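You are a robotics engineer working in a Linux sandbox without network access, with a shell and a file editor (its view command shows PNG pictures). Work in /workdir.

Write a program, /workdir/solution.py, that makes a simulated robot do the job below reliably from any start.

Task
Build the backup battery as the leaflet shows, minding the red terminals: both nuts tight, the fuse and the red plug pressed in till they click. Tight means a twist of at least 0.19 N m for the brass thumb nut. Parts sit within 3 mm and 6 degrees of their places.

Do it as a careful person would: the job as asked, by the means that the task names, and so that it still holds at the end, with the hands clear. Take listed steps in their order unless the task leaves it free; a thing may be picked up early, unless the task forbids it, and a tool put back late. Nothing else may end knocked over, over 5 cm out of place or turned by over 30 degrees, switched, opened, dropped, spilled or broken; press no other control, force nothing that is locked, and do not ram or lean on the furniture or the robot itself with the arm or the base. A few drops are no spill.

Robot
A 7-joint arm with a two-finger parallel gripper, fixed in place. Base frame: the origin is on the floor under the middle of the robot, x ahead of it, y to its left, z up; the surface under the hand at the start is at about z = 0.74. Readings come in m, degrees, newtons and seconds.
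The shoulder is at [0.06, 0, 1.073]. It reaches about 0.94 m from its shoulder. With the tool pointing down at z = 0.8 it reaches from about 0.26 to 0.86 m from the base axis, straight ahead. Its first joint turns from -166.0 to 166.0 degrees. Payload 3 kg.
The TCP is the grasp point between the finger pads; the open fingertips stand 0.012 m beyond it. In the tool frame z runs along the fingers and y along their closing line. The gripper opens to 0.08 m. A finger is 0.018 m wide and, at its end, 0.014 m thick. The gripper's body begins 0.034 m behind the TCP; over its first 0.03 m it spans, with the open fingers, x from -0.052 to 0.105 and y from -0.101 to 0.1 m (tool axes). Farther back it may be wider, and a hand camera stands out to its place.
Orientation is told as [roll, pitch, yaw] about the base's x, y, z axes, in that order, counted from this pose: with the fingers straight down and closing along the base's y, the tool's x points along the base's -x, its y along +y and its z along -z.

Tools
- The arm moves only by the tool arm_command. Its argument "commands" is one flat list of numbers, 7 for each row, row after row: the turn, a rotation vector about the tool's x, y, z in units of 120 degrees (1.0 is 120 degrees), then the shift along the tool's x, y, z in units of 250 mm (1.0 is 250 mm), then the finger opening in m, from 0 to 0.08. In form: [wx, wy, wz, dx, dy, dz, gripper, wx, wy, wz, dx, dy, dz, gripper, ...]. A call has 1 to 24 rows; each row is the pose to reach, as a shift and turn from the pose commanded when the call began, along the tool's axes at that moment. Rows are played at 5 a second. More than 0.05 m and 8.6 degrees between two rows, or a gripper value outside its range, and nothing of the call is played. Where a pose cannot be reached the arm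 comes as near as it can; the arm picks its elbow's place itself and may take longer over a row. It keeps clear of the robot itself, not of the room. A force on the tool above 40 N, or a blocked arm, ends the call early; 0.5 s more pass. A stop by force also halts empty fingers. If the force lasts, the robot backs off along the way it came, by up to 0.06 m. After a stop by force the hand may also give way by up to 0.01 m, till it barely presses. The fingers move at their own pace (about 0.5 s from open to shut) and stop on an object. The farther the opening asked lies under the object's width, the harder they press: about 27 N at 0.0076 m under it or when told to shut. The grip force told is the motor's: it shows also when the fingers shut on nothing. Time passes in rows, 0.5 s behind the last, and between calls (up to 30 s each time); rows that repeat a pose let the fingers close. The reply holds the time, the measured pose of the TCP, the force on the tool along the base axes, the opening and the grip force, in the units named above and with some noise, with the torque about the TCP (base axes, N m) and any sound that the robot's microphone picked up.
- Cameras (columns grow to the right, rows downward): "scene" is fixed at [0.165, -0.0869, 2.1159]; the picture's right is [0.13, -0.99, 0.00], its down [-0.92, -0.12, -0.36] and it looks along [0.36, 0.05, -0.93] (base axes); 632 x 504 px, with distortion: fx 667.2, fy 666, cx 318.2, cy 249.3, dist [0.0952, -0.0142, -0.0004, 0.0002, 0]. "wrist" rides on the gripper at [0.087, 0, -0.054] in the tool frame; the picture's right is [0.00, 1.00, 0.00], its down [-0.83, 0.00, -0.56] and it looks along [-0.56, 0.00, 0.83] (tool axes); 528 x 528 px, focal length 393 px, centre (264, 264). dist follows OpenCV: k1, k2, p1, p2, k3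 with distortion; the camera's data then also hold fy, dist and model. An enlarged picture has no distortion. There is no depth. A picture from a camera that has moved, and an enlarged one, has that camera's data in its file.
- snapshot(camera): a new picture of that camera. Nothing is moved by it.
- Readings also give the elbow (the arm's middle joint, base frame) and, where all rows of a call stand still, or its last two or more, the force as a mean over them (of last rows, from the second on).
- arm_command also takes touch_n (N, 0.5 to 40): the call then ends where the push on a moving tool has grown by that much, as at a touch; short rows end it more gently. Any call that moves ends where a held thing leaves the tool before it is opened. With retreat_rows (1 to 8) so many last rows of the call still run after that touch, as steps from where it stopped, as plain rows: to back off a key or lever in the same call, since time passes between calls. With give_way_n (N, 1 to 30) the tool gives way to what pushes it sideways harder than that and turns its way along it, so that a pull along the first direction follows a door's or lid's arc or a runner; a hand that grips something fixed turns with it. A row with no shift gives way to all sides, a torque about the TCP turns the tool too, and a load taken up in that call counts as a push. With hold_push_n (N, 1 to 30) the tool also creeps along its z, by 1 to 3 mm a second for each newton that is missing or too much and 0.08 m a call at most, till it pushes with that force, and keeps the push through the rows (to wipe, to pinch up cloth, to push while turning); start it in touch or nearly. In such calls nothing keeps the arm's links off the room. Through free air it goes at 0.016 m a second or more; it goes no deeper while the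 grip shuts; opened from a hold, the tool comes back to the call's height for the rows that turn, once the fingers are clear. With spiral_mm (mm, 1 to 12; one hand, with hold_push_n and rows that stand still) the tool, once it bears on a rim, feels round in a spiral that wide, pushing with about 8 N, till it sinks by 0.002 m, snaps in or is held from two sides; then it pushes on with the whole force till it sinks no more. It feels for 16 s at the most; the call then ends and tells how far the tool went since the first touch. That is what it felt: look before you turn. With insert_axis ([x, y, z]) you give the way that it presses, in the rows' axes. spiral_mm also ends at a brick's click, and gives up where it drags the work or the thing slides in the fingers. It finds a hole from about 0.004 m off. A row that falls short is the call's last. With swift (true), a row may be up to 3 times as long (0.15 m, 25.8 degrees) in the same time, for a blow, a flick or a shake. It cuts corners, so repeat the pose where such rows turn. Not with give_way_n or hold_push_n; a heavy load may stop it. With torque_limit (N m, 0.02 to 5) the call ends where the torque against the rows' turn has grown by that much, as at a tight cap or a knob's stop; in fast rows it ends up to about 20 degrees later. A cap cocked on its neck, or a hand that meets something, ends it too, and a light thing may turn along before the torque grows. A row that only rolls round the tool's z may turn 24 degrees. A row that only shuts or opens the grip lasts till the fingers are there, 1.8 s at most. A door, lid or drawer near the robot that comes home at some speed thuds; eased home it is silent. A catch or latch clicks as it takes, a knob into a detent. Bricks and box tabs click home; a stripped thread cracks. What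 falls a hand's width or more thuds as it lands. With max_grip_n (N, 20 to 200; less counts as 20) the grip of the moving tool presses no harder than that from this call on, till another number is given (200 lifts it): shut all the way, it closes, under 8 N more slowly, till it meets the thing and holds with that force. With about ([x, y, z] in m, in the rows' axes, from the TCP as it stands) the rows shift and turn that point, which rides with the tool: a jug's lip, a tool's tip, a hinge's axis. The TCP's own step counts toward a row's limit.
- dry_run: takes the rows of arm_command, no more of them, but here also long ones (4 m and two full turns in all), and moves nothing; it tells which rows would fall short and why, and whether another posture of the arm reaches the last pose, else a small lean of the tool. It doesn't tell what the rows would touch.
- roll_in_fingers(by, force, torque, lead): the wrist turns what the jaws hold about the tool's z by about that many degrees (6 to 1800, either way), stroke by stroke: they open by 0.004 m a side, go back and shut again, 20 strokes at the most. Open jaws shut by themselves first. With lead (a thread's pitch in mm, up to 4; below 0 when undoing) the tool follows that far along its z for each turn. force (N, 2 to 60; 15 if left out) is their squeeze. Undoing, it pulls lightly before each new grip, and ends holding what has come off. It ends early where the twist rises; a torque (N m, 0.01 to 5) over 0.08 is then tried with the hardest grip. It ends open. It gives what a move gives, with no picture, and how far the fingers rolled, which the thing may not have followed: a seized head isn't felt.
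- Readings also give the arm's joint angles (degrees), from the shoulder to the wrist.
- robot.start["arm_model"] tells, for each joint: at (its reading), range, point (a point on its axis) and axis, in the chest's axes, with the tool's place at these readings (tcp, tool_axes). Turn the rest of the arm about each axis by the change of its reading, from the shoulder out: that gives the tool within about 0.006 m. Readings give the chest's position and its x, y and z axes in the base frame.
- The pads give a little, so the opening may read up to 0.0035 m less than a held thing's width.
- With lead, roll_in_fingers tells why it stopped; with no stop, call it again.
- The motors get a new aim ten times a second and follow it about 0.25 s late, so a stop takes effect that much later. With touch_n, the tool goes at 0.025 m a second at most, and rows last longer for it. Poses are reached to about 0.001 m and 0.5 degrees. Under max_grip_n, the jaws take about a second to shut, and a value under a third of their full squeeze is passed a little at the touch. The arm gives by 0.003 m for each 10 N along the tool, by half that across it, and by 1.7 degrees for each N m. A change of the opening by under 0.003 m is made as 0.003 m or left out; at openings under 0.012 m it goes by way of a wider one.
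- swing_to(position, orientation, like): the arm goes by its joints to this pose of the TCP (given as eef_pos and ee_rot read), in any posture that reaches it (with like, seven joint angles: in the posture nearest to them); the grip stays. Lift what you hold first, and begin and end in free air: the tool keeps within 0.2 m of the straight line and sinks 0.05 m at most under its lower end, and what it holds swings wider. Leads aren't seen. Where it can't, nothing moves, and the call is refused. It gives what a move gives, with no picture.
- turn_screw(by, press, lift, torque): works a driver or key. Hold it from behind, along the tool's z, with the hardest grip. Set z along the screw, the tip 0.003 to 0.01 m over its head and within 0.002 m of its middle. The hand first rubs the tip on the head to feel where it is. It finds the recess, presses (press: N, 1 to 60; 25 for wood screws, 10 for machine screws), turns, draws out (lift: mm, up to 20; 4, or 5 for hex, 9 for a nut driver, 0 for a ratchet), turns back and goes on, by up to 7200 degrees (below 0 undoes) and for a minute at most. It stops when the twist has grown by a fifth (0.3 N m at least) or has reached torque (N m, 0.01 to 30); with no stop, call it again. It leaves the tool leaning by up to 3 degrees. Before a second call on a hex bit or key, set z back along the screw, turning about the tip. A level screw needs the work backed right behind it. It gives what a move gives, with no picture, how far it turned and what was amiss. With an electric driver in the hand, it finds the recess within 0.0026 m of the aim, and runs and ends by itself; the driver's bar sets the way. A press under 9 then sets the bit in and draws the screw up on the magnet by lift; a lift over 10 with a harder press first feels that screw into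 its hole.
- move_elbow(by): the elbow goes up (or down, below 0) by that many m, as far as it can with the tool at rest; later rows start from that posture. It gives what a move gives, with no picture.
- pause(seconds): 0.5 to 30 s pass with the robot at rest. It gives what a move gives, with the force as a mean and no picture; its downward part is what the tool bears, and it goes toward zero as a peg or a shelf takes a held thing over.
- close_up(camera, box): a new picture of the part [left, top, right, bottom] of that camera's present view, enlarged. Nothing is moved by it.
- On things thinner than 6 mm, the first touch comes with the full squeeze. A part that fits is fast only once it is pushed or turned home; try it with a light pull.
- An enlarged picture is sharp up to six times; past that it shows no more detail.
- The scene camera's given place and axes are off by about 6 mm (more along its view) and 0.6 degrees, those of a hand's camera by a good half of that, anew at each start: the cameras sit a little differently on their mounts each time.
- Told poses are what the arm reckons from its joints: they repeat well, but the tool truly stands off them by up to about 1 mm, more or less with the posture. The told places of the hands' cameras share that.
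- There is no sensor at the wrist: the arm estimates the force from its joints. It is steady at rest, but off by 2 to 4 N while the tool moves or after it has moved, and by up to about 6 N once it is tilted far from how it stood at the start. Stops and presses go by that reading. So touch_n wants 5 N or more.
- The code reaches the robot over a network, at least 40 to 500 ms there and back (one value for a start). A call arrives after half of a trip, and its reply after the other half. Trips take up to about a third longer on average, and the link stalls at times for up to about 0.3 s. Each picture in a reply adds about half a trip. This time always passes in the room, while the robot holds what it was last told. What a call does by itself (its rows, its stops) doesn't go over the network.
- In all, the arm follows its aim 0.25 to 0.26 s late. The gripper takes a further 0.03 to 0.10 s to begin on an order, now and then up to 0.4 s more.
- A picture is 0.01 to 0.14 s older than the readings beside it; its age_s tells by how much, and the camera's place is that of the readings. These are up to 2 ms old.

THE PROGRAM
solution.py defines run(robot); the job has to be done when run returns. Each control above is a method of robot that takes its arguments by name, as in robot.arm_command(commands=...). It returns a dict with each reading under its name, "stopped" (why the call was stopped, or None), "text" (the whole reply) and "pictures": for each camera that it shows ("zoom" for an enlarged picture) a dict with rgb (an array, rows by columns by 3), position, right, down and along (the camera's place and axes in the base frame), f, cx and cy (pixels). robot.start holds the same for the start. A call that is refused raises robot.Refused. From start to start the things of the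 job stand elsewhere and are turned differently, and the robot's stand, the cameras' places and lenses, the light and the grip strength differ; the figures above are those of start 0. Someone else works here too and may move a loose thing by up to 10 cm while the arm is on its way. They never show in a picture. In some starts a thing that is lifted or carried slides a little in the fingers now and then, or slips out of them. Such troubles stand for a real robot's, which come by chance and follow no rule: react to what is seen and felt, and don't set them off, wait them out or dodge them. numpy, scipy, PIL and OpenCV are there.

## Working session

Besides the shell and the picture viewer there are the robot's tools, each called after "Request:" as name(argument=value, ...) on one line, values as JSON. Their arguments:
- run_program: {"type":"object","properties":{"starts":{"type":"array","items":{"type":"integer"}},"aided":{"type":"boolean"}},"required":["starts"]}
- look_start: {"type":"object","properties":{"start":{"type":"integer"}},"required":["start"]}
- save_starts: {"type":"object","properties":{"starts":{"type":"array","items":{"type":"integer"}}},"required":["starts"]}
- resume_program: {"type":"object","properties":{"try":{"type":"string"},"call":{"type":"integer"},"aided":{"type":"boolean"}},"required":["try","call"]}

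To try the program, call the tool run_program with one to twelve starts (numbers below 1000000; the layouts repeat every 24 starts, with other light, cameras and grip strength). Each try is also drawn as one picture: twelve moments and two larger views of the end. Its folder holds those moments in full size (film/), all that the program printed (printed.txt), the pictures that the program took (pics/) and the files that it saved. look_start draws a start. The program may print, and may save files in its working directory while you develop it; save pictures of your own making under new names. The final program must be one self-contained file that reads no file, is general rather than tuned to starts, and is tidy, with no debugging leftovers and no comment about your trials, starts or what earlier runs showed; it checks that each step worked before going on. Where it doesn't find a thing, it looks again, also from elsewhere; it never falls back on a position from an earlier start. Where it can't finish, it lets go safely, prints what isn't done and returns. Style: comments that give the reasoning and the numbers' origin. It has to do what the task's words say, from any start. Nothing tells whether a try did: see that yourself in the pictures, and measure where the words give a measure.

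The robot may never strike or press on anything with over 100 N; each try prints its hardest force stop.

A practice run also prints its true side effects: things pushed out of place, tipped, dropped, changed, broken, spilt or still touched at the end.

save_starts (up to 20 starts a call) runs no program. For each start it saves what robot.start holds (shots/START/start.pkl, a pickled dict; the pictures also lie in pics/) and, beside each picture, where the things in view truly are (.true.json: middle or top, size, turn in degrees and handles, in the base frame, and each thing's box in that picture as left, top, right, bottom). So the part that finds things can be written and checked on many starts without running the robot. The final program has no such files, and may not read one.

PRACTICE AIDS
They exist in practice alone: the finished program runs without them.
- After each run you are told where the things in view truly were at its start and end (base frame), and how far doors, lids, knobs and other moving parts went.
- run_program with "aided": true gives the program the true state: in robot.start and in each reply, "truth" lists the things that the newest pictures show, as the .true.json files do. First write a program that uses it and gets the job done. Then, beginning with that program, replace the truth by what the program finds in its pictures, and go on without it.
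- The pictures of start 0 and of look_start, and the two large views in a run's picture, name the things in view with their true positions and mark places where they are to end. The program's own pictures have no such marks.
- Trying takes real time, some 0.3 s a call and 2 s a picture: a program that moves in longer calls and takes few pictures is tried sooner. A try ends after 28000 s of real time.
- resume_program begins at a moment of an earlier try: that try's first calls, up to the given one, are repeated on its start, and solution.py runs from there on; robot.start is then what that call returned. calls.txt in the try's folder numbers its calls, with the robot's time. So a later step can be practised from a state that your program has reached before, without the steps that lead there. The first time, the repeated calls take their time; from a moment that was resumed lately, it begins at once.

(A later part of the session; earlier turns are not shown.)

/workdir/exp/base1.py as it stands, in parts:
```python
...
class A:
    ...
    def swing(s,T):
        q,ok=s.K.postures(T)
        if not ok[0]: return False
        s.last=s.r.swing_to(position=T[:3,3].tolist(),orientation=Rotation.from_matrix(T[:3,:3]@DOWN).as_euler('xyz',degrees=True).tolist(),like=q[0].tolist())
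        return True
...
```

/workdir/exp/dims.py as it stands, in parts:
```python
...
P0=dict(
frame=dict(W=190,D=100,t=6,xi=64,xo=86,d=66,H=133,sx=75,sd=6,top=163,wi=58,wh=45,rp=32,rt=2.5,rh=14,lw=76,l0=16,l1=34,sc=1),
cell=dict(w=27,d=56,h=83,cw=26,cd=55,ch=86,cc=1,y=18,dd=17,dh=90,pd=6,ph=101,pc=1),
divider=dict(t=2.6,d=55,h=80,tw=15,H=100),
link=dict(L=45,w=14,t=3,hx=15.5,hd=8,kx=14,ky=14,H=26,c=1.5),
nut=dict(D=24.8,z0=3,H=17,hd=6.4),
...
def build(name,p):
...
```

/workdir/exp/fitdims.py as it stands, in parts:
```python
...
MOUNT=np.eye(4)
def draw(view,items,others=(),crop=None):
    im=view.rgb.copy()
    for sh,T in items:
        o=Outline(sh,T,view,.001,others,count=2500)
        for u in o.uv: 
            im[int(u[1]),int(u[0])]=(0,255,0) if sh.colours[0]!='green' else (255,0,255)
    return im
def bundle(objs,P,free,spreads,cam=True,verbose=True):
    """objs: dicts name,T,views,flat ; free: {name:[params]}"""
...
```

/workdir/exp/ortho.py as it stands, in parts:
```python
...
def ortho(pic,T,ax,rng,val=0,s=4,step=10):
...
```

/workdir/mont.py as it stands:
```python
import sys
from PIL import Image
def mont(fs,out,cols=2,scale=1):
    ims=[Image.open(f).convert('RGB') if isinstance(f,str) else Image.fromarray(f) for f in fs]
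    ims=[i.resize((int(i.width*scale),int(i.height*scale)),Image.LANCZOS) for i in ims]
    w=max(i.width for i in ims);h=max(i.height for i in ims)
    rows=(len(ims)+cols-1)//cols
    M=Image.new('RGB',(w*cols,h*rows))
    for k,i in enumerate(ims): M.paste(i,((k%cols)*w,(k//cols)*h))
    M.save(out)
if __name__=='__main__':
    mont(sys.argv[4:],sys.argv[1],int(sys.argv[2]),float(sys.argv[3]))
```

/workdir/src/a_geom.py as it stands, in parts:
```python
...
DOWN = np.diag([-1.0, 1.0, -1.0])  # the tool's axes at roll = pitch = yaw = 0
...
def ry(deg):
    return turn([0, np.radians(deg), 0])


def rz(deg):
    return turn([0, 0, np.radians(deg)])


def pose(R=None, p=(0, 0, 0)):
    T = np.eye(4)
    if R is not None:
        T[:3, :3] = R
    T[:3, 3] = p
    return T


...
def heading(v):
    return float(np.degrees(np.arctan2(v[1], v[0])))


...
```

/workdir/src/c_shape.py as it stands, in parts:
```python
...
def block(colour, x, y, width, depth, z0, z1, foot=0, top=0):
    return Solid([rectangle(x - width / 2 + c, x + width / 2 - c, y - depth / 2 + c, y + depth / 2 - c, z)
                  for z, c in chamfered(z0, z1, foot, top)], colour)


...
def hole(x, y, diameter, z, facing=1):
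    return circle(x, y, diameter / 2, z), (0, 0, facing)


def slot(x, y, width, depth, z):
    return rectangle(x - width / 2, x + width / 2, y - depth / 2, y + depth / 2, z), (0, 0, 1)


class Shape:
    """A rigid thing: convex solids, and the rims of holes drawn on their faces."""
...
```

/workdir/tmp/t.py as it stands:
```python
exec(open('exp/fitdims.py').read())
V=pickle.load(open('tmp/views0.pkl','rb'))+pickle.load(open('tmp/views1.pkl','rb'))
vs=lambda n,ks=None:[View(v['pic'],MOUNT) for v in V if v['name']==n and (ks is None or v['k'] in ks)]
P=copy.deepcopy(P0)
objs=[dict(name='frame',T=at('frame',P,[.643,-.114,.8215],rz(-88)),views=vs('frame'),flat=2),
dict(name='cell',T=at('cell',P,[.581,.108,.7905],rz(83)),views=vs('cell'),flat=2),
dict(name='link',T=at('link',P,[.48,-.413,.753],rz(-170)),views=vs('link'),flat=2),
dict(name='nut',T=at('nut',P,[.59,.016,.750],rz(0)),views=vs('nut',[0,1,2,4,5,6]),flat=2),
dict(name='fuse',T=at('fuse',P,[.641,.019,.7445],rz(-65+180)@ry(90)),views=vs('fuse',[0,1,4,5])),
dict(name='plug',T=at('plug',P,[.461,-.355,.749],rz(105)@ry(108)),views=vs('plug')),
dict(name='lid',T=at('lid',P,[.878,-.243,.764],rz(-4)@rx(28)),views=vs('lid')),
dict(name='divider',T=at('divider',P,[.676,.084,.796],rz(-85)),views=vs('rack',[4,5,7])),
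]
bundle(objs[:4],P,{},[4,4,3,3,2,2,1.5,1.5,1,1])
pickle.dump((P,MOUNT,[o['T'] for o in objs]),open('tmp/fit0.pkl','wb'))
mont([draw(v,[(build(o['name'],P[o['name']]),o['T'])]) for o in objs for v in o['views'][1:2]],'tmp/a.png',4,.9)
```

View /workdir/tmp/a.png

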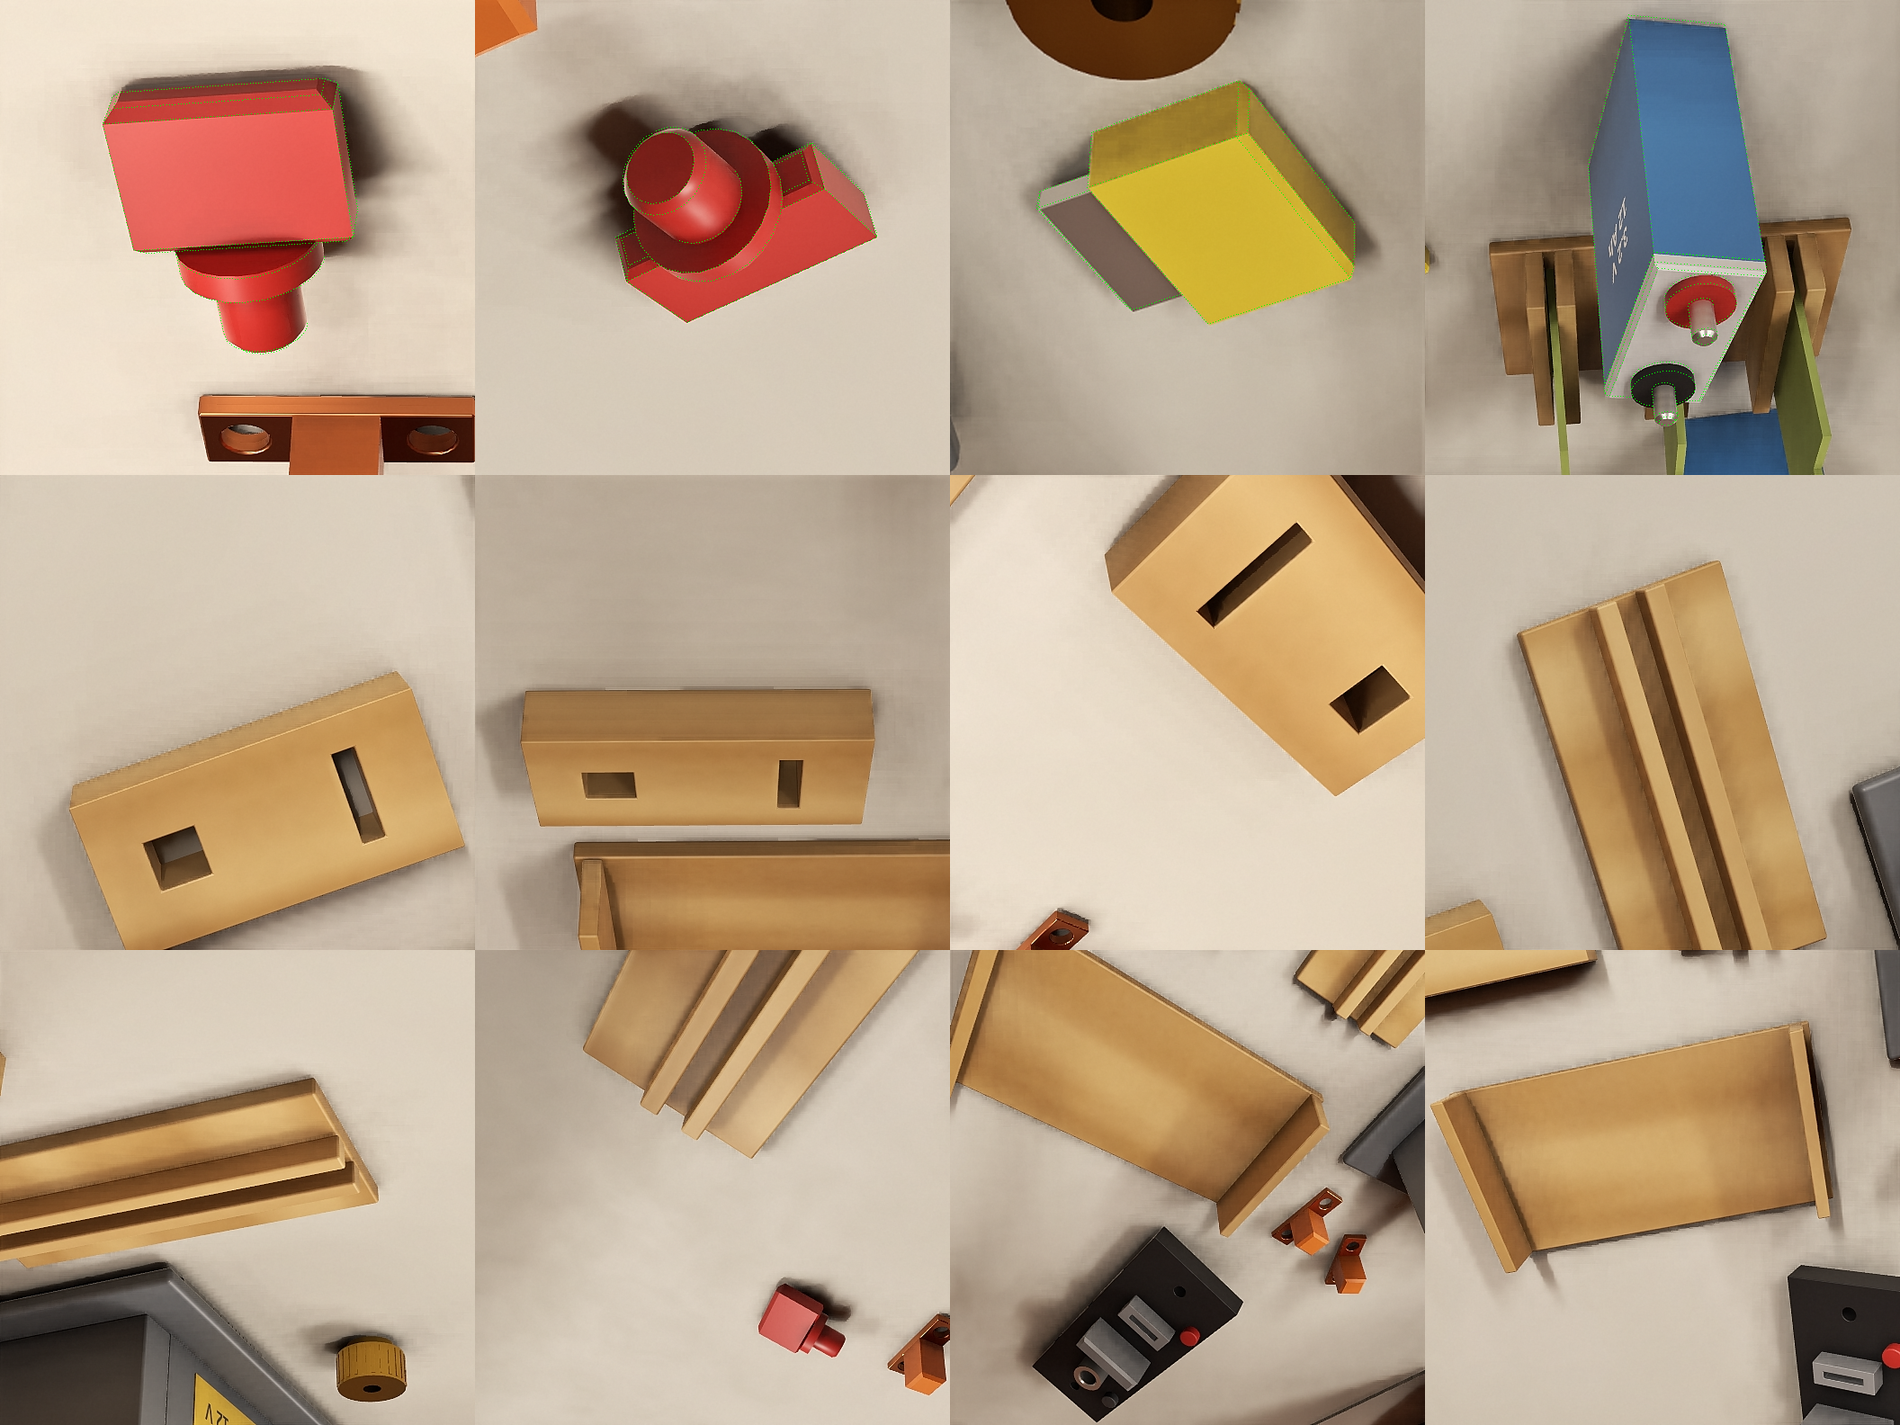

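```bash
cd /workdir
cat > tmp/t4.py <<'E'
exec(open('exp/ortho.py').read())
V=pickle.load(open('tmp/views0.pkl','rb'))+pickle.load(open('tmp/views1.pkl','rb'))
P,M,Ts=pickle.load(open('tmp/fit1.pkl','rb'))
def cor(p):
    T=pose(np.array([p['right'],p['down'],p['along']]).T,p['position'])@M
    return dict(p,position=T[:3,3],right=T[:3,0],down=T[:3,1],along=T[:3,2])
g=lambda n,k:cor([v for v in V if v['name']==n and v['k']==k][0]['pic'])
mont([ortho(g('full',9),np.eye(4),(0,1),(480,760,-440,-200),748,s=3,step=20),ortho(g('full',23),np.eye(4),(0,1),(560,840,-440,-200),744,s=3,step=20)],'tmp/a.png',2)
E
python3 tmp/t4.py
```

```text
(no output)
```

View /workdir/tmp/a.png

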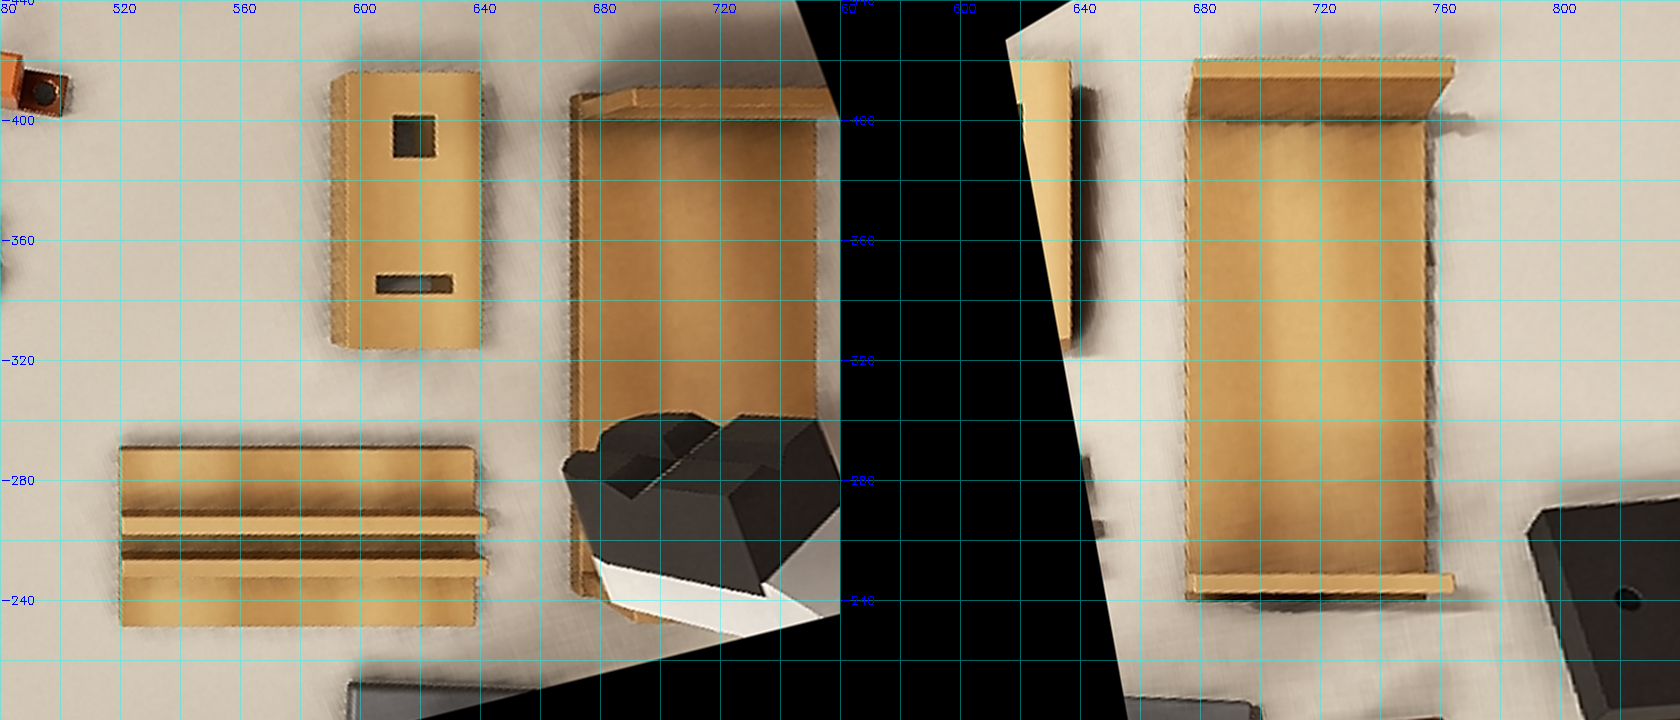

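```bash
cd /workdir; cat >> exp/dims.py <<'E'
    if name=='holder': return Shape([block('wood',0,0,o.L,o.W,0,o.H)],[slot(o.sx,0,o.sw,o.sd,o.H),slot(o.hx,0,o.hw,o.hd,o.H)])
    if name=='rail': return Shape([block('wood',0,0,o.L,o.W,0,o.t)]+[block('wood',0,s*o.y,o.l,o.w,o.t,o.H) for s in(-1,1)])
    if name=='stand': return Shape([block('wood',0,0,o.L,o.W,0,o.t)]+[block('wood',s*o.x,0,o.w,o.d,o.t,o.H) for s in(-1,1)])
    if name=='rack': return Shape([block('wood',0,0,o.L,o.W,0,o.t)]+[block('wood',k*o.p+s*o.x,0,o.w,o.d,o.t,o.H) for s in(-1,1) for k in(-1,0,1)])
    if name=='pad':
        prof=[(-o.x,o.z0),(o.x,o.z0),(o.x,o.z1),(-o.x,o.z1)]
        return Shape([block('rubber',0,o.t/2+o.y,2*o.x,o.t,o.z0,o.z1),block('white',0,o.y+(o.T+o.t)/2,2*o.x,o.T-o.t,o.z0,o.z1)])
P0.update(holder=dict(L=90,W=44,H=14,sx=-24,sw=6,sd=25,hx=24,hw=14,hd=14),rail=dict(L=120,W=60,t=5,y=7,l=120,w=6,H=17),stand=dict(L=170,W=80,t=5,x=80,w=6,d=80,H=32),rack=dict(L=116,W=70,t=6,p=40,x=5,w=6,d=70,H=32))
E
cat > tmp/t3.py <<'E'
src=open('tmp/t.py').read().split("bundle(objs[:4]")[0]
exec(src)
P1,M,Ts=pickle.load(open('tmp/fit1.pkl','rb'));MOUNT[:]=M;P.update(P1)
for o,T in zip(objs,Ts): o['T']=T;o['views']=o['views'][:1];o['fixed']=1
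fx=[dict(name='holder',T=pose(rz(-90),[.615,-.370,.74]),views=vs('block',[8,9,10,11,12])+vs('full',[8,9,11,12]),flat=2),
dict(name='rail',T=pose(rz(0),[.580,-.260,.74]),views=vs('rail',[8,9,10,11,12])+vs('full',[8,9,11,12]),flat=2),
dict(name='stand',T=pose(rz(-90),[.715,-.325,.74]),views=vs('stand',[20,21,22,23])+vs('full',[10,11,23]),flat=2),
dict(name='rack',T=pose(rz(-85),[.6725,.124,.74]),views=vs('rack'),flat=2)]
free={o['name']:list(P[o['name']]) for o in fx}
bundle(objs+fx,P,{},[3,2],cam=False,verbose=False)
bundle(objs+fx,P,free,[3,2,2,1.5,1.5,1,1,.7,.5,.4,.3],cam=False)
for o in fx: print(o['name'],o['T'][:3,3].round(4),heading(o['T'][:3,0]))
pickle.dump((P,MOUNT,[(o['name'],o['T']) for o in objs+fx]),open('tmp/fit2.pkl','wb'))
mont([draw(o['views'][k],[(build(o['name'],P[o['name']]),o['T'])]) for o,k in [(fx[0],2),(fx[1],3),(fx[2],2),(fx[3],1),(fx[3],3)]]+[vs('fing')[1].rgb],'tmp/a.png',3,1)
E
python3 tmp/t3.py 2>&1 | grep -v Warn
```

```text
frame:0.54/0.19 cell:0.47/0.22 link:0.70/0.16 nut:0.79/0.12 fuse:0.65/0.12 plug:0.67/0.15 lid:0.74/0.13 divider:0.77/0.11 holder:0.72/0.18 rail:0.68/0.18 stand:0.65/0.25 rack:0.47/0.17
mount [-0.26  0.24  0.21] [-2.43  0.2   2.69]
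holder L=89.69 W=43.85 H=15.46 sx=-24.02 sw=6.13 sd=24.98 hx=23.93 hw=13.74 hd=13.65
rail L=119.76 W=59.54 t=5.38 y=6.97 l=119.49 w=5.59 H=13.28
stand L=169.76 W=79.66 t=5.29 x=79.05 w=5.71 d=79.35 H=30.97
rack L=119.93 W=71.83 t=5.41 p=39.96 x=4.96 w=5.86 d=71.85 H=29.25
holder [ 0.6146 -0.3698  0.74  ] -90.0958731153917
rail [ 0.5799 -0.2598  0.74  ] -0.04955698200382664
stand [ 0.7149 -0.3246  0.74  ] -90.08354012454954
rack [0.6725 0.1228 0.74  ] -84.88022950064865
```

View /workdir/tmp/a.png

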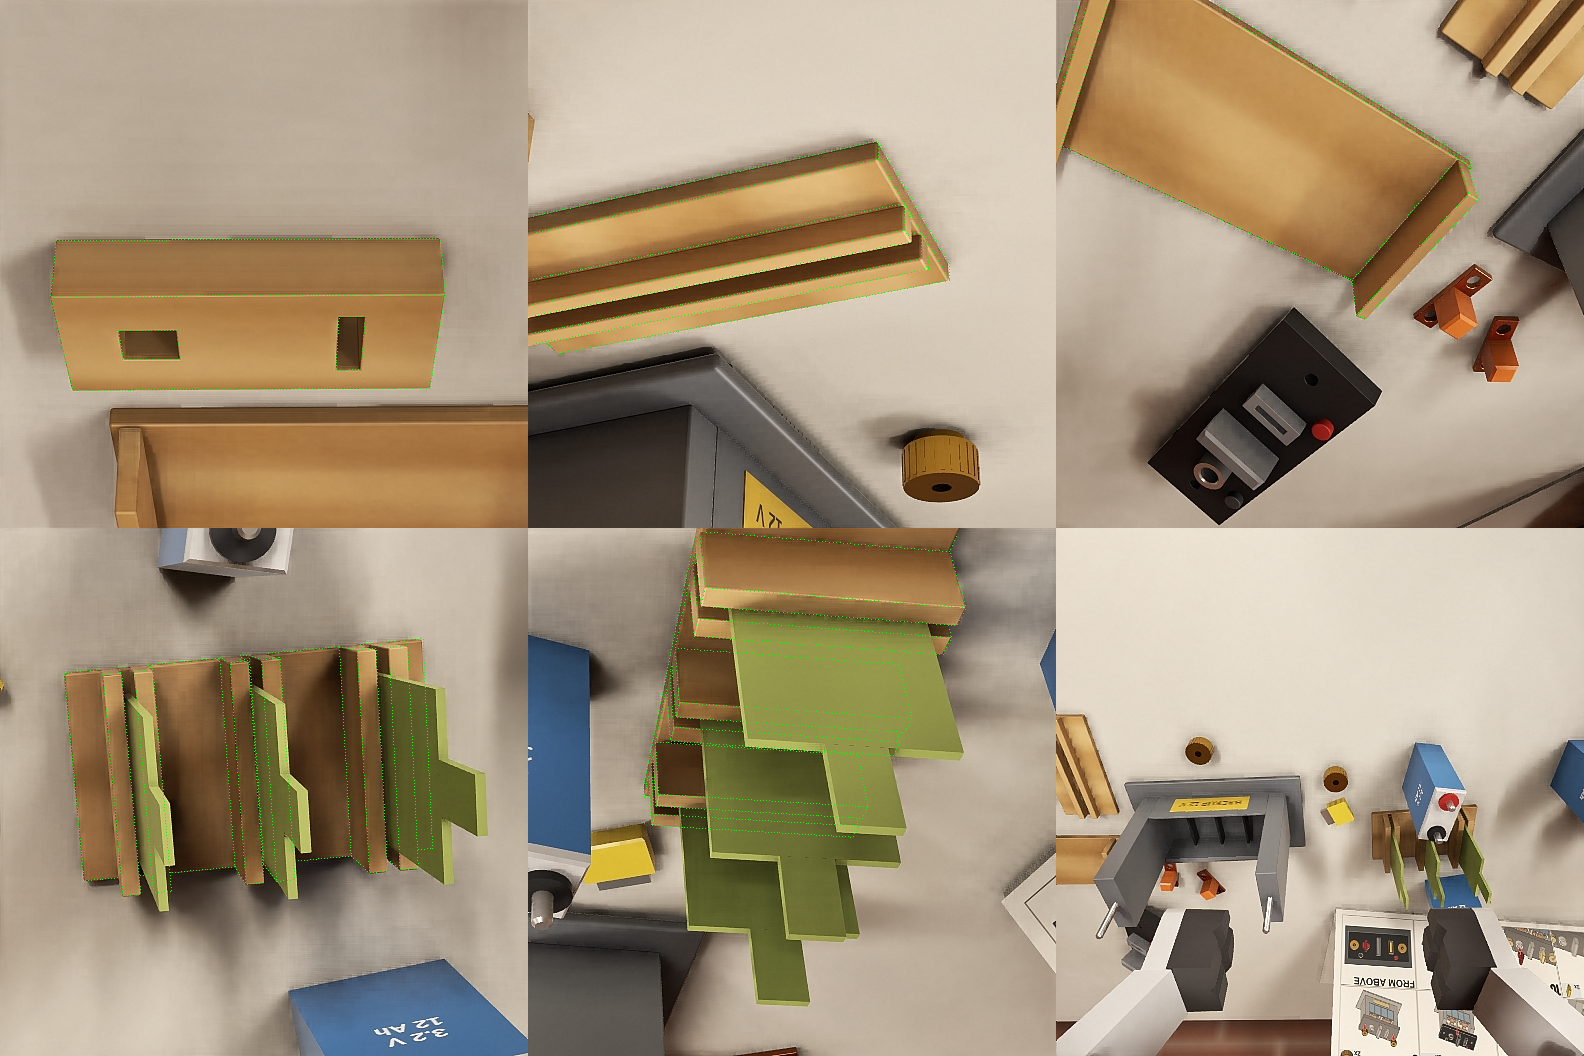

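```bash
cd /workdir; cat > src/e_parts.py <<'E'

# ---------------------------------------------------------------- the parts
# Sizes in mm, measured on enlarged pictures from several sides. Each part has its origin at the
# middle of its foot and stands as in the finished battery: x runs along the frame, to the right
# as the leaflet shows it, and y to the back, away from the label.

PITCH = 30.6  # from cell to cell: 27 of cell, 2.6 of divider and 1 of play
STUD_X = 68.8
POST_Y = 18
FLOOR, RIB_TOP, PILLAR_TOP, STUD_TOP = 8.5, 22, 128.8, 163
DISC_TOP, POST_TOP = 91, 101  # on a cell
LID_TOP, FUSE_SEAT, PLUG_SEAT, SOCKET_X = 16, 28, 30, 36  # on the lid
BLADE, PIN = 10.2, 12  # what the fuse and the plug sink in by
SIDES = (-1, 1)

SHAPES = {
    "frame": Shape(
        [block("grey", 0, 0, 189.6, 99.6, 0, FLOOR), block("yellow", 0, -32.4, 80.5, 0.1, 12.6, 36.3)]
        + [block("grey", s * STUD_X, 0, 17.6, 64.6, FLOOR, PILLAR_TOP) for s in SIDES]
        + [peg("steel", s * STUD_X, 0, 5.8, PILLAR_TOP, STUD_TOP, top=1) for s in SIDES]
        + [block("grey", 0, s * 30.45, 120, 3.7, FLOOR, 42.5) for s in SIDES]
        + [block("grey", k * PITCH, 0, 2.2, 57.2, FLOOR, RIB_TOP) for k in (-1, 0, 1)]),
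    "cell": Shape(
        [block("blue", 0, 0, 27, 56, 0, 84), block("white", 0, 0, 27, 56, 84, 88, top=1),
         peg("red", 0, POST_Y, 17, 88, DISC_TOP), peg("black", 0, -POST_Y, 17, 88, DISC_TOP)]
        + [peg("steel", 0, s * POST_Y, 6, DISC_TOP, POST_TOP, top=1) for s in SIDES]),
    "divider": Shape([block("green", 0, 0, 2.6, 55, 0, 75), block("green", 0, 0, 2.6, 16, 75, 100)]),
    "link": Shape(
        [block("copper", 0, 0, 44.6, 14, 0, 3.9), block("orange", 0, 0, 14, 14, 3.9, 26, top=1.5)],
        [hole(s * PITCH / 2, 0, 8, z, facing) for s in SIDES for z, facing in ((3.9, 1), (0, -1))]),
    "lid": Shape(
        [block("black", 0, 0, 171.8, 69.9, 0, LID_TOP), block("silver", 0, 0, 12, 48, LID_TOP, 42, top=2),
         block("silver", -SOCKET_X, 0, 14, 36, LID_TOP, FUSE_SEAT), peg("steel", SOCKET_X, 0, 22, LID_TOP, PLUG_SEAT)]
        + [peg(colour, s * 50, 26, 12, LID_TOP, 21.6) for s, colour in zip(SIDES, ("red", "black"))]
        + [peg(colour, s * 1.5 * PITCH, POST_Y, 16, -24, 0) for s, colour in zip(SIDES, ("red", "black"))],
        [hole(s * STUD_X, 0, 7.7, LID_TOP) for s in SIDES]
        + [slot(-SOCKET_X, 0, 4.2, 23.3, FUSE_SEAT), hole(SOCKET_X, 0, 14, PLUG_SEAT)]),
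    "nut": Shape([peg("brass", 0, 0, 25, 4, 17), peg("brass", 0, 0, 14, 0, 4)], [hole(0, 0, 6.6, 17)]),
    "fuse": Shape([block("yellow", 0, 0, 9, 29, BLADE, 32.1, top=1),
                   block("steel", 0, 0, 2.7, 22, 0, BLADE, foot=0.9)]),
    "plug": Shape([block("red", 0, 0, 7, 30, 15.8, 37.6, foot=1.4, top=1.4), peg("red", 0, 0, 20, PIN, 15.8),
                   peg("red", 0, 0, 11.8, 0, PIN, foot=1.15)]),
    # The wooden aids: a holder for fuse and plug, the dividers' rack, a rail and a stand.
    "holder": Shape([block("wood", 0, 0, 90, 44, 0, 16)], [slot(-24, 0, 6.1, 25, 16), slot(24, 0, 13.7, 13.7, 16)]),
    "rack": Shape([block("wood", 0, 0, 120, 72, 0, 6)]
                  + [block("wood", 40 * k + 5 * s, 0, 6, 72, 6, 30) for k in (-1, 0, 1) for s in SIDES]),
    "rail": Shape([block("wood", 0, 0, 120, 60, 0, 6)] + [block("wood", 0, 7 * s, 120, 6, 6, 14) for s in SIDES]),
    "stand": Shape([block("wood", 0, 0, 170, 80, 0, 6)] + [block("wood", 79 * s, 0, 6, 80, 6, 31.6) for s in SIDES]),
}

E
cat src/a_geom.py src/b_kin.py exp/base1.py > solution.py; cat >> solution.py <<'E'
def run(robot):
    a=A(robot); out=[]
    sc=robot.start['pictures']['scene']
    mid=heading(sc['position']+sc['along']*(0.74-sc['position'][2])/sc['along'][2])
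    for (r,pitch),order in (((0.50,14),1),((0.76,10),-1)):
        for d in list(range(-60,61,20))[::order]:
            T=pose(rz(mid+d))@pose(ry(pitch)@DOWN,[r,0,1.17 if r<.6 else 1.13])
            if not a.swing(T): print('no',r,d); continue
            out.append(dict(name='full',pic=robot.snapshot(camera='wrist')['pictures']['wrist'],T=a.T(),q=a.last['joint angles']))
    for it in robot.start['truth']:
        pass
    out.append(dict(name='scene',pic=robot.snapshot(camera='scene')['pictures']['scene']))
    pickle.dump((out,robot.start['truth']),open('/workdir/tmp/survey_%s.pkl'%os.getcwd().split('start')[-1],'wb'))
E
```

```text
(no output)
```

Request:
run_program(starts=[0,1,27,4,6,31,8,35], aided=true)

```text
start 0: the program ran to its end; ended at 27 s after 25 calls; force stops 0; side effects: none; picture: runs/006_start0/film.png
truly, at the start (base frame, m): battery frame middle [0.643, -0.114, 0.821], turned -88.0 degrees; blue battery cell middle [0.621, 0.326, 0.79], turned -75.0 degrees; blue battery cell middle [0.581, 0.108, 0.79], turned 83.0 degrees; blue battery cell middle [0.762, 0.168, 0.79], turned -168.0 degrees; blue battery cell middle [0.578, 0.268, 0.79], turned 90.0 degrees; green cell divider middle [0.669, 0.164, 0.796], turned -85.0 degrees; orange cell link middle [0.48, -0.413, 0.753], turned -170.0 degrees; green cell divider middle [0.673, 0.121, 0.796], turned -85.0 degrees; orange cell link middle [0.74, -0.192, 0.753], turned -6.0 degrees; green cell divider middle [0.676, 0.084, 0.796], turned -85.0 degrees; orange cell link middle [0.756, -0.143, 0.753], turned -152.0 degrees; black battery lid middle [0.878, -0.243, 0.764], turned -4.0 degrees; brass thumb nut middle [0.59, 0.016, 0.748], turned -86.0 degrees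; brass thumb nut middle [0.556, -0.122, 0.748], turned -64.0 degrees; yellow fuse middle [0.641, 0.019, 0.744], turned -65.0 degrees; red isolator plug middle [0.461, -0.355, 0.749], turned 105.0 degrees
truly, at the end (base frame, m): battery frame middle [0.643, -0.114, 0.821], turned -88.0 degrees; blue battery cell middle [0.621, 0.326, 0.79], turned -75.0 degrees; blue battery cell middle [0.581, 0.108, 0.79], turned 83.0 degrees; blue battery cell middle [0.762, 0.168, 0.79], turned -168.0 degrees; blue battery cell middle [0.578, 0.268, 0.79], turned 90.0 degrees; green cell divider middle [0.669, 0.164, 0.796], turned -85.0 degrees; orange cell link middle [0.48, -0.413, 0.753], turned -170.0 degrees; green cell divider middle [0.673, 0.121, 0.796], turned -85.0 degrees; orange cell link middle [0.74, -0.192, 0.753], turned -6.0 degrees; green cell divider middle [0.676, 0.084, 0.796], turned -85.0 degrees; orange cell link middle [0.756, -0.143, 0.753], turned -152.0 degrees; black battery lid middle [0.878, -0.243, 0.764], turned -4.0 degrees; brass thumb nut middle [0.59, 0.016, 0.748], turned -86.0 degrees; brass thumb nut middle [0.556, -0.122, 0.748], turned -64.0 degrees; yellow fuse middle [0.641, 0.019, 0.744], turned -65.0 degrees; fuse block middle [0.615, -0.37, 0.748], turned -90.0 degrees
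no 0.76 60
no 0.76 -60

start 1: the program ran to its end; ended at 31 s after 25 calls; force stops 0; side effects: none; picture: runs/006_start1/film.png
truly, at the start (base frame, m): battery frame middle [0.543, 0.305, 0.821], turned 49.0 degrees; blue battery cell middle [0.392, 0.396, 0.79], turned 62.0 degrees; blue battery cell middle [0.572, 0.548, 0.79], turned -58.0 degrees; blue battery cell middle [0.719, 0.402, 0.79], turned -12.0 degrees; blue battery cell middle [0.55, 0.68, 0.79], turned 51.0 degrees; green cell divider middle [0.701, 0.562, 0.796], turned -93.0 degrees; orange cell link middle [0.585, -0.095, 0.753], turned 99.0 degrees; green cell divider middle [0.699, 0.52, 0.796], turned -93.0 degrees; orange cell link middle [0.603, 0.133, 0.767], turned 87.0 degrees; green cell divider middle [0.697, 0.482, 0.796], turned -93.0 degrees; orange cell link middle [0.792, 0.124, 0.753], turned -2.0 degrees; black battery lid middle [0.701, 0.212, 0.777], turned -91.0 degrees; brass thumb nut middle [0.785, 0.229, 0.748], turned 16.0 degrees; brass thumb nut middle [0.604, -0.072, 0.748], turned 120.0 degrees; yellow fuse middle [0.695, -0.109, 0.744], turned 157.0 degrees; red isolator plug middle [0.845, 0.106, 0.749], turned -178.0 degrees
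truly, at the end (base frame, m): battery frame middle [0.543, 0.305, 0.821], turned 49.0 degrees; blue battery cell middle [0.392, 0.396, 0.79], turned 62.0 degrees; blue battery cell middle [0.572, 0.548, 0.79], turned -58.0 degrees; blue battery cell middle [0.719, 0.402, 0.79], turned -12.0 degrees; blue battery cell middle [0.55, 0.68, 0.79], turned 51.0 degrees; green cell divider middle [0.701, 0.562, 0.796], turned -93.0 degrees; orange cell link middle [0.585, -0.095, 0.753], turned 99.0 degrees; green cell divider middle [0.699, 0.52, 0.796], turned -93.0 degrees; orange cell link middle [0.603, 0.133, 0.767], turned 87.0 degrees; green cell divider middle [0.697, 0.482, 0.796], turned -93.0 degrees; orange cell link middle [0.792, 0.124, 0.753], turned -2.0 degrees; black battery lid middle [0.701, 0.212, 0.777], turned -91.0 degrees; brass thumb nut middle [0.785, 0.229, 0.748], turned 16.0 degrees; brass thumb nut middle [0.604, -0.072, 0.748], turned 120.0 degrees; yellow fuse middle [0.695, -0.109, 0.744], turned 157.0 degrees; red isolator plug middle [0.845, 0.106, 0.749], turned -178.0 degrees
no 0.76 60
no 0.76 40

start 27: the program ran to its end; ended at 21 s after 23 calls; force stops 0; side effects: none; picture: runs/006_start27/film.png
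truly, at the start (base frame, m): battery frame middle [0.548, 0.4, 0.821], turned -40.0 degrees; blue battery cell middle [0.689, 0.493, 0.79], turned -111.0 degrees; blue battery cell middle [0.266, 0.459, 0.79], turned 124.0 degrees; blue battery cell middle [0.409, 0.352, 0.79], turned 14.0 degrees; blue battery cell middle [0.359, 0.431, 0.79], turned 44.0 degrees; green cell divider middle [0.381, 0.598, 0.796], turned -40.0 degrees; orange cell link middle [0.485, 0.321, 0.753], turned 22.0 degrees; green cell divider middle [0.414, 0.571, 0.796], turned -40.0 degrees; orange cell link middle [0.614, 0.564, 0.753], turned -25.0 degrees; green cell divider middle [0.443, 0.547, 0.796], turned -40.0 degrees; orange cell link middle [0.513, 0.176, 0.753], turned 110.0 degrees; black battery lid middle [0.807, 0.28, 0.78], turned 125.0 degrees; brass thumb nut middle [0.703, 0.131, 0.748], turned 165.0 degrees; brass thumb nut middle [0.736, 0.543, 0.748], turned 146.0 degrees; yellow fuse middle [0.632, 0.448, 0.744], turned 63.0 degrees; red isolator plug middle [0.441, 0.181, 0.749], turned 129.0 degrees
truly, at the end (base frame, m): battery frame middle [0.548, 0.4, 0.821], turned -40.0 degrees; blue battery cell middle [0.689, 0.493, 0.79], turned -111.0 degrees; blue battery cell middle [0.266, 0.459, 0.79], turned 124.0 degrees; blue battery cell middle [0.409, 0.352, 0.79], turned 14.0 degrees; blue battery cell middle [0.359, 0.431, 0.79], turned 44.0 degrees; green cell divider middle [0.381, 0.598, 0.796], turned -40.0 degrees; orange cell link middle [0.485, 0.321, 0.753], turned 22.0 degrees; green cell divider middle [0.414, 0.571, 0.796], turned -40.0 degrees; orange cell link middle [0.614, 0.564, 0.753], turned -25.0 degrees; green cell divider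 middle [0.443, 0.547, 0.796], turned -40.0 degrees; orange cell link middle [0.513, 0.176, 0.753], turned 110.0 degrees; black battery lid middle [0.807, 0.28, 0.78], turned 125.0 degrees; brass thumb nut middle [0.703, 0.131, 0.748], turned 165.0 degrees; brass thumb nut middle [0.736, 0.543, 0.748], turned 146.0 degrees; yellow fuse middle [0.632, 0.448, 0.744], turned 63.0 degrees; red isolator plug middle [0.441, 0.181, 0.749], turned 129.0 degrees
no 0.76 60
no 0.76 40
no 0.76 20

start 4: the program crashed; ended at 12 s after 13 calls; force stops 0; side effects: none; picture: runs/006_start4/film.png
truly, at the start (base frame, m): battery frame middle [0.498, 0.542, 0.821], turned -44.0 degrees; blue battery cell middle [0.356, 0.394, 0.79], turned -126.0 degrees; blue battery cell middle [0.153, 0.753, 0.79], turned 150.0 degrees; blue battery cell middle [0.222, 0.571, 0.79], turned 114.0 degrees; blue battery cell middle [0.316, 0.534, 0.79], turned 93.0 degrees; green cell divider middle [0.354, 0.756, 0.796], turned -30.0 degrees; orange cell link middle [0.517, 0.322, 0.753], turned 94.0 degrees; green cell divider middle [0.391, 0.735, 0.796], turned -30.0 degrees; orange cell link middle [0.795, 0.299, 0.753], turned 120.0 degrees; green cell divider middle [0.423, 0.717, 0.796], turned -30.0 degrees; orange cell link middle [0.705, 0.316, 0.769], turned -34.0 degrees; black battery lid middle [0.562, 0.64, 0.764], turned -61.0 degrees; brass thumb nut middle [0.672, 0.521, 0.748], turned 108.0 degrees; brass thumb nut middle [0.595, 0.237, 0.748], turned -84.0 degrees; yellow fuse middle [0.811, 0.222, 0.744], turned 16.0 degrees; red isolator plug middle [0.376, 0.464, 0.749], turned -83.0 degrees
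truly, at the end (base frame, m): battery frame middle [0.498, 0.542, 0.821], turned -44.0 degrees; blue battery cell middle [0.356, 0.394, 0.79], turned -126.0 degrees; blue battery cell middle [0.153, 0.753, 0.79], turned 150.0 degrees; blue battery cell middle [0.222, 0.571, 0.79], turned 114.0 degrees; blue battery cell middle [0.316, 0.534, 0.79], turned 93.0 degrees; green cell divider middle [0.354, 0.756, 0.796], turned -30.0 degrees; orange cell link middle [0.517, 0.322, 0.753], turned 94.0 degrees; green cell divider middle [0.391, 0.735, 0.796], turned -30.0 degrees; orange cell link middle [0.795, 0.299, 0.753], turned 120.0 degrees; green cell divider middle [0.423, 0.717, 0.796], turned -30.0 degrees; orange cell link middle [0.705, 0.316, 0.769], turned -34.0 degrees; black battery lid middle [0.562, 0.64, 0.764], turned -61.0 degrees; brass thumb nut middle [0.672, 0.521, 0.748], turned 108.0 degrees; brass thumb nut middle [0.595, 0.237, 0.748], turned -84.0 degrees; yellow fuse middle [0.811, 0.222, 0.744], turned 16.0 degrees; red isolator plug middle [0.376, 0.464, 0.749], turned -83.0 degrees
Traceback (most recent call last):
  File "solution.py", line 200, in run
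    if not a.swing(T): print('no',r,d); continue
           ~~~~~~~^^^
  File "solution.py", line 179, in swing
    s.last=s.r.swing_to(position=T[:3,3].tolist(),orientation=Rotation.from_matrix(T[:3,:3]@DOWN).as_euler('xyz',degrees=True).tolist(),like=q[0].tolist())
           ~~~~~~~~~~~~^^^^^^^^^^^^^^^^^^^^^^^^^^^^^^^^^^^^^^^^^^^^^^^^^^^^^^^^^^^^^^^^^^^^^^^^^^^^^^^^^^^^^^^^^^^^^^^^^^^^^^^^^^^^^^^^^^^^^^^^^^^^^^^^^^^^
Refused: it found no way there; nothing moved

start 6: the program ran to its end; ended at 21 s after 21 calls; force stops 0; side effects: none; picture: runs/006_start6/film.png
truly, at the start (base frame, m): battery frame middle [0.42, 0.361, 0.821], turned 52.0 degrees; blue battery cell middle [0.274, 0.432, 0.79], turned 101.0 degrees; blue battery cell middle [0.242, 0.75, 0.79], turned -9.0 degrees; blue battery cell middle [0.264, 0.572, 0.79], turned 127.0 degrees; blue battery cell middle [0.19, 0.471, 0.79], turned -90.0 degrees; green cell divider middle [0.325, 0.689, 0.796], turned -49.0 degrees; orange cell link middle [0.466, 0.603, 0.753], turned -70.0 degrees; green cell divider middle [0.353, 0.656, 0.796], turned -49.0 degrees; orange cell link middle [0.585, 0.537, 0.753], turned 108.0 degrees; green cell divider middle [0.377, 0.628, 0.796], turned -49.0 degrees; orange cell link middle [0.573, 0.398, 0.758], turned -8.0 degrees; black battery lid middle [0.784, 0.402, 0.764], turned -45.0 degrees; brass thumb nut middle [0.398, 0.52, 0.748], turned 175.0 degrees; brass thumb nut middle [0.639, 0.124, 0.748], turned -1.0 degrees; yellow fuse middle [0.655, 0.587, 0.744], turned -121.0 degrees; red isolator plug middle [0.544, 0.574, 0.749], turned -76.0 degrees
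truly, at the end (base frame, m): battery frame middle [0.42, 0.361, 0.821], turned 52.0 degrees; blue battery cell middle [0.274, 0.432, 0.79], turned 101.0 degrees; blue battery cell middle [0.242, 0.75, 0.79], turned -9.0 degrees; blue battery cell middle [0.264, 0.572, 0.79], turned 127.0 degrees; blue battery cell middle [0.19, 0.471, 0.79], turned -90.0 degrees; green cell divider middle [0.325, 0.689, 0.796], turned -49.0 degrees; orange cell link middle [0.466, 0.603, 0.753], turned -70.0 degrees; green cell divider middle [0.353, 0.656, 0.796], turned -49.0 degrees; orange cell link middle [0.585, 0.537, 0.753], turned 108.0 degrees; green cell divider middle [0.377, 0.628, 0.796], turned -49.0 degrees; orange cell link middle [0.573, 0.398, 0.758], turned -8.0 degrees; black battery lid middle [0.784, 0.402, 0.764], turned -45.0 degrees; brass thumb nut middle [0.398, 0.52, 0.748], turned 175.0 degrees; brass thumb nut middle [0.639, 0.124, 0.748], turned -1.0 degrees; yellow fuse middle [0.655, 0.587, 0.744], turned -121.0 degrees; red isolator plug middle [0.544, 0.574, 0.749], turned -76.0 degrees
no 0.76 60
no 0.76 40
no 0.76 20
no 0.76 0

start 31: the program ran to its end; ended at 26 s after 23 calls; force stops 0; side effects: none; picture: runs/006_start31/film.png
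truly, at the start (base frame, m): battery frame middle [0.633, -0.004, 0.821], turned -93.0 degrees; blue battery cell middle [0.744, 0.072, 0.79], turned 30.0 degrees; blue battery cell middle [0.446, 0.01, 0.79], turned -155.0 degrees; blue battery cell middle [0.476, 0.112, 0.79], turned -93.0 degrees; green cell divider middle [0.716, 0.28, 0.796], turned -104.0 degrees; orange cell link middle [0.567, -0.337, 0.753], turned -54.0 degrees; green cell divider middle [0.706, 0.239, 0.796], turned -104.0 degrees; orange cell link middle [0.505, 0.048, 0.753], turned 56.0 degrees; green cell divider middle [0.697, 0.202, 0.796], turned -104.0 degrees; orange cell link middle [0.522, -0.212, 0.75], turned -52.0 degrees; black battery lid middle [0.801, -0.255, 0.768], turned -175.0 degrees; brass thumb nut middle [0.431, -0.161, 0.748], turned -38.0 degrees; brass thumb nut middle [0.516, -0.007, 0.748], turned -89.0 degrees; yellow fuse middle [0.722, -0.094, 0.744], turned -107.0 degrees; red isolator plug middle [0.493, -0.078, 0.749], turned -65.0 degrees; link board middle [0.535, -0.167, 0.747], turned -83.0 degrees
truly, at the end (base frame, m): battery frame middle [0.633, -0.004, 0.821], turned -93.0 degrees; blue battery cell middle [0.744, 0.072, 0.79], turned 30.0 degrees; blue battery cell middle [0.446, 0.01, 0.79], turned -155.0 degrees; blue battery cell middle [0.476, 0.112, 0.79], turned -93.0 degrees; blue battery cell middle [0.605, 0.324, 0.79], turned 54.0 degrees; green cell divider middle [0.716, 0.28, 0.796], turned -104.0 degrees; orange cell link middle [0.567, -0.337, 0.753], turned -54.0 degrees; green cell divider middle [0.706, 0.239, 0.796], turned -104.0 degrees; orange cell link middle [0.505, 0.048, 0.753], turned 56.0 degrees; green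 cell divider middle [0.697, 0.202, 0.796], turned -104.0 degrees; black battery lid middle [0.801, -0.255, 0.768], turned -175.0 degrees; brass thumb nut middle [0.516, -0.007, 0.748], turned -89.0 degrees; yellow fuse middle [0.722, -0.094, 0.744], turned -107.0 degrees; red isolator plug middle [0.493, -0.078, 0.749], turned -65.0 degrees; fuse block middle [0.615, -0.27, 0.748], turned -90.0 degrees; lid rest middle [0.727, -0.271, 0.756], turned -91.0 degrees
no 0.76 60
no 0.76 40
no 0.76 -60

start 8: the program ran to its end; ended at 22 s after 21 calls; force stops 0; side effects: none; picture: runs/006_start8/film.png
truly, at the start (base frame, m): battery frame middle [0.532, 0.563, 0.821], turned 38.0 degrees; blue battery cell middle [0.548, 0.368, 0.79], turned 125.0 degrees; blue battery cell middle [0.187, 0.59, 0.79], turned 57.0 degrees; blue battery cell middle [0.454, 0.315, 0.79], turned 144.0 degrees; blue battery cell middle [0.267, 0.575, 0.79], turned 143.0 degrees; green cell divider middle [0.353, 0.671, 0.796], turned -74.0 degrees; orange cell link middle [0.523, 0.267, 0.757], turned -56.0 degrees; green cell divider middle [0.365, 0.63, 0.796], turned -74.0 degrees; orange cell link middle [0.661, 0.527, 0.753], turned 71.0 degrees; green cell divider middle [0.375, 0.594, 0.796], turned -74.0 degrees; orange cell link middle [0.661, 0.128, 0.753], turned 135.0 degrees; black battery lid middle [0.822, 0.371, 0.769], turned -157.0 degrees; brass thumb nut middle [0.635, 0.475, 0.748], turned 104.0 degrees; brass thumb nut middle [0.877, 0.26, 0.748], turned -134.0 degrees; yellow fuse middle [0.427, 0.434, 0.744], turned 144.0 degrees; red isolator plug middle [0.616, 0.407, 0.749], turned -164.0 degrees
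truly, at the end (base frame, m): battery frame middle [0.532, 0.563, 0.821], turned 38.0 degrees; blue battery cell middle [0.548, 0.368, 0.79], turned 125.0 degrees; blue battery cell middle [0.187, 0.59, 0.79], turned 57.0 degrees; blue battery cell middle [0.454, 0.315, 0.79], turned 144.0 degrees; blue battery cell middle [0.267, 0.575, 0.79], turned 143.0 degrees; green cell divider middle [0.353, 0.671, 0.796], turned -74.0 degrees; orange cell link middle [0.523, 0.267, 0.757], turned -56.0 degrees; green cell divider middle [0.365, 0.63, 0.796], turned -74.0 degrees; orange cell link middle [0.661, 0.527, 0.753], turned 71.0 degrees; green cell divider middle [0.375, 0.594, 0.796], turned -74.0 degrees; orange cell link middle [0.661, 0.128, 0.753], turned 135.0 degrees; black battery lid middle [0.822, 0.371, 0.769], turned -157.0 degrees; brass thumb nut middle [0.635, 0.475, 0.748], turned 104.0 degrees; brass thumb nut middle [0.877, 0.26, 0.748], turned -134.0 degrees; yellow fuse middle [0.427, 0.434, 0.744], turned 144.0 degrees; red isolator plug middle [0.616, 0.407, 0.749], turned -164.0 degrees
no 0.76 60
no 0.76 40
no 0.76 20
no 0.76 0

start 35: the program ran to its end; ended at 23 s after 23 calls; force stops 0; side effects: none; picture: runs/006_start35/film.png
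truly, at the start (base frame, m): battery frame middle [0.639, 0.009, 0.821], turned -80.0 degrees; blue battery cell middle [0.448, 0.26, 0.79], turned 132.0 degrees; blue battery cell middle [0.526, 0.06, 0.79], turned -128.0 degrees; blue battery cell middle [0.547, 0.221, 0.79], turned 59.0 degrees; blue battery cell middle [0.756, 0.177, 0.79], turned 48.0 degrees; green cell divider middle [0.646, 0.265, 0.796], turned -79.0 degrees; orange cell link middle [0.45, -0.133, 0.753], turned 122.0 degrees; green cell divider middle [0.654, 0.223, 0.796], turned -79.0 degrees; orange cell link middle [0.679, -0.356, 0.753], turned 163.0 degrees; green cell divider middle [0.661, 0.186, 0.796], turned -79.0 degrees; orange cell link middle [0.524, -0.201, 0.753], turned -1.0 degrees; black battery lid middle [0.923, -0.128, 0.768], turned 61.0 degrees; brass thumb nut middle [0.522, 0.001, 0.748], turned 153.0 degrees; brass thumb nut middle [0.458, -0.208, 0.748], turned -40.0 degrees; yellow fuse middle [0.551, -0.291, 0.744], turned 21.0 degrees; red isolator plug middle [0.426, 0.017, 0.749], turned 104.0 degrees
truly, at the end (base frame, m): battery frame middle [0.639, 0.009, 0.821], turned -80.0 degrees; blue battery cell middle [0.448, 0.26, 0.79], turned 132.0 degrees; blue battery cell middle [0.526, 0.06, 0.79], turned -128.0 degrees; blue battery cell middle [0.547, 0.221, 0.79], turned 59.0 degrees; blue battery cell middle [0.756, 0.177, 0.79], turned 48.0 degrees; green cell divider middle [0.646, 0.265, 0.796], turned -79.0 degrees; orange cell link middle [0.45, -0.133, 0.753], turned 122.0 degrees; green cell divider middle [0.654, 0.223, 0.796], turned -79.0 degrees; orange cell link middle [0.679, -0.356, 0.753], turned 163.0 degrees; green cell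 divider middle [0.661, 0.186, 0.796], turned -79.0 degrees; orange cell link middle [0.524, -0.201, 0.753], turned -1.0 degrees; black battery lid middle [0.923, -0.128, 0.768], turned 61.0 degrees; brass thumb nut middle [0.522, 0.001, 0.748], turned 153.0 degrees; brass thumb nut middle [0.458, -0.208, 0.748], turned -40.0 degrees; yellow fuse middle [0.551, -0.291, 0.744], turned 21.0 degrees; red isolator plug middle [0.426, 0.017, 0.749], turned 104.0 degrees
no 0.76 60
no 0.76 40
no 0.76 -60
```

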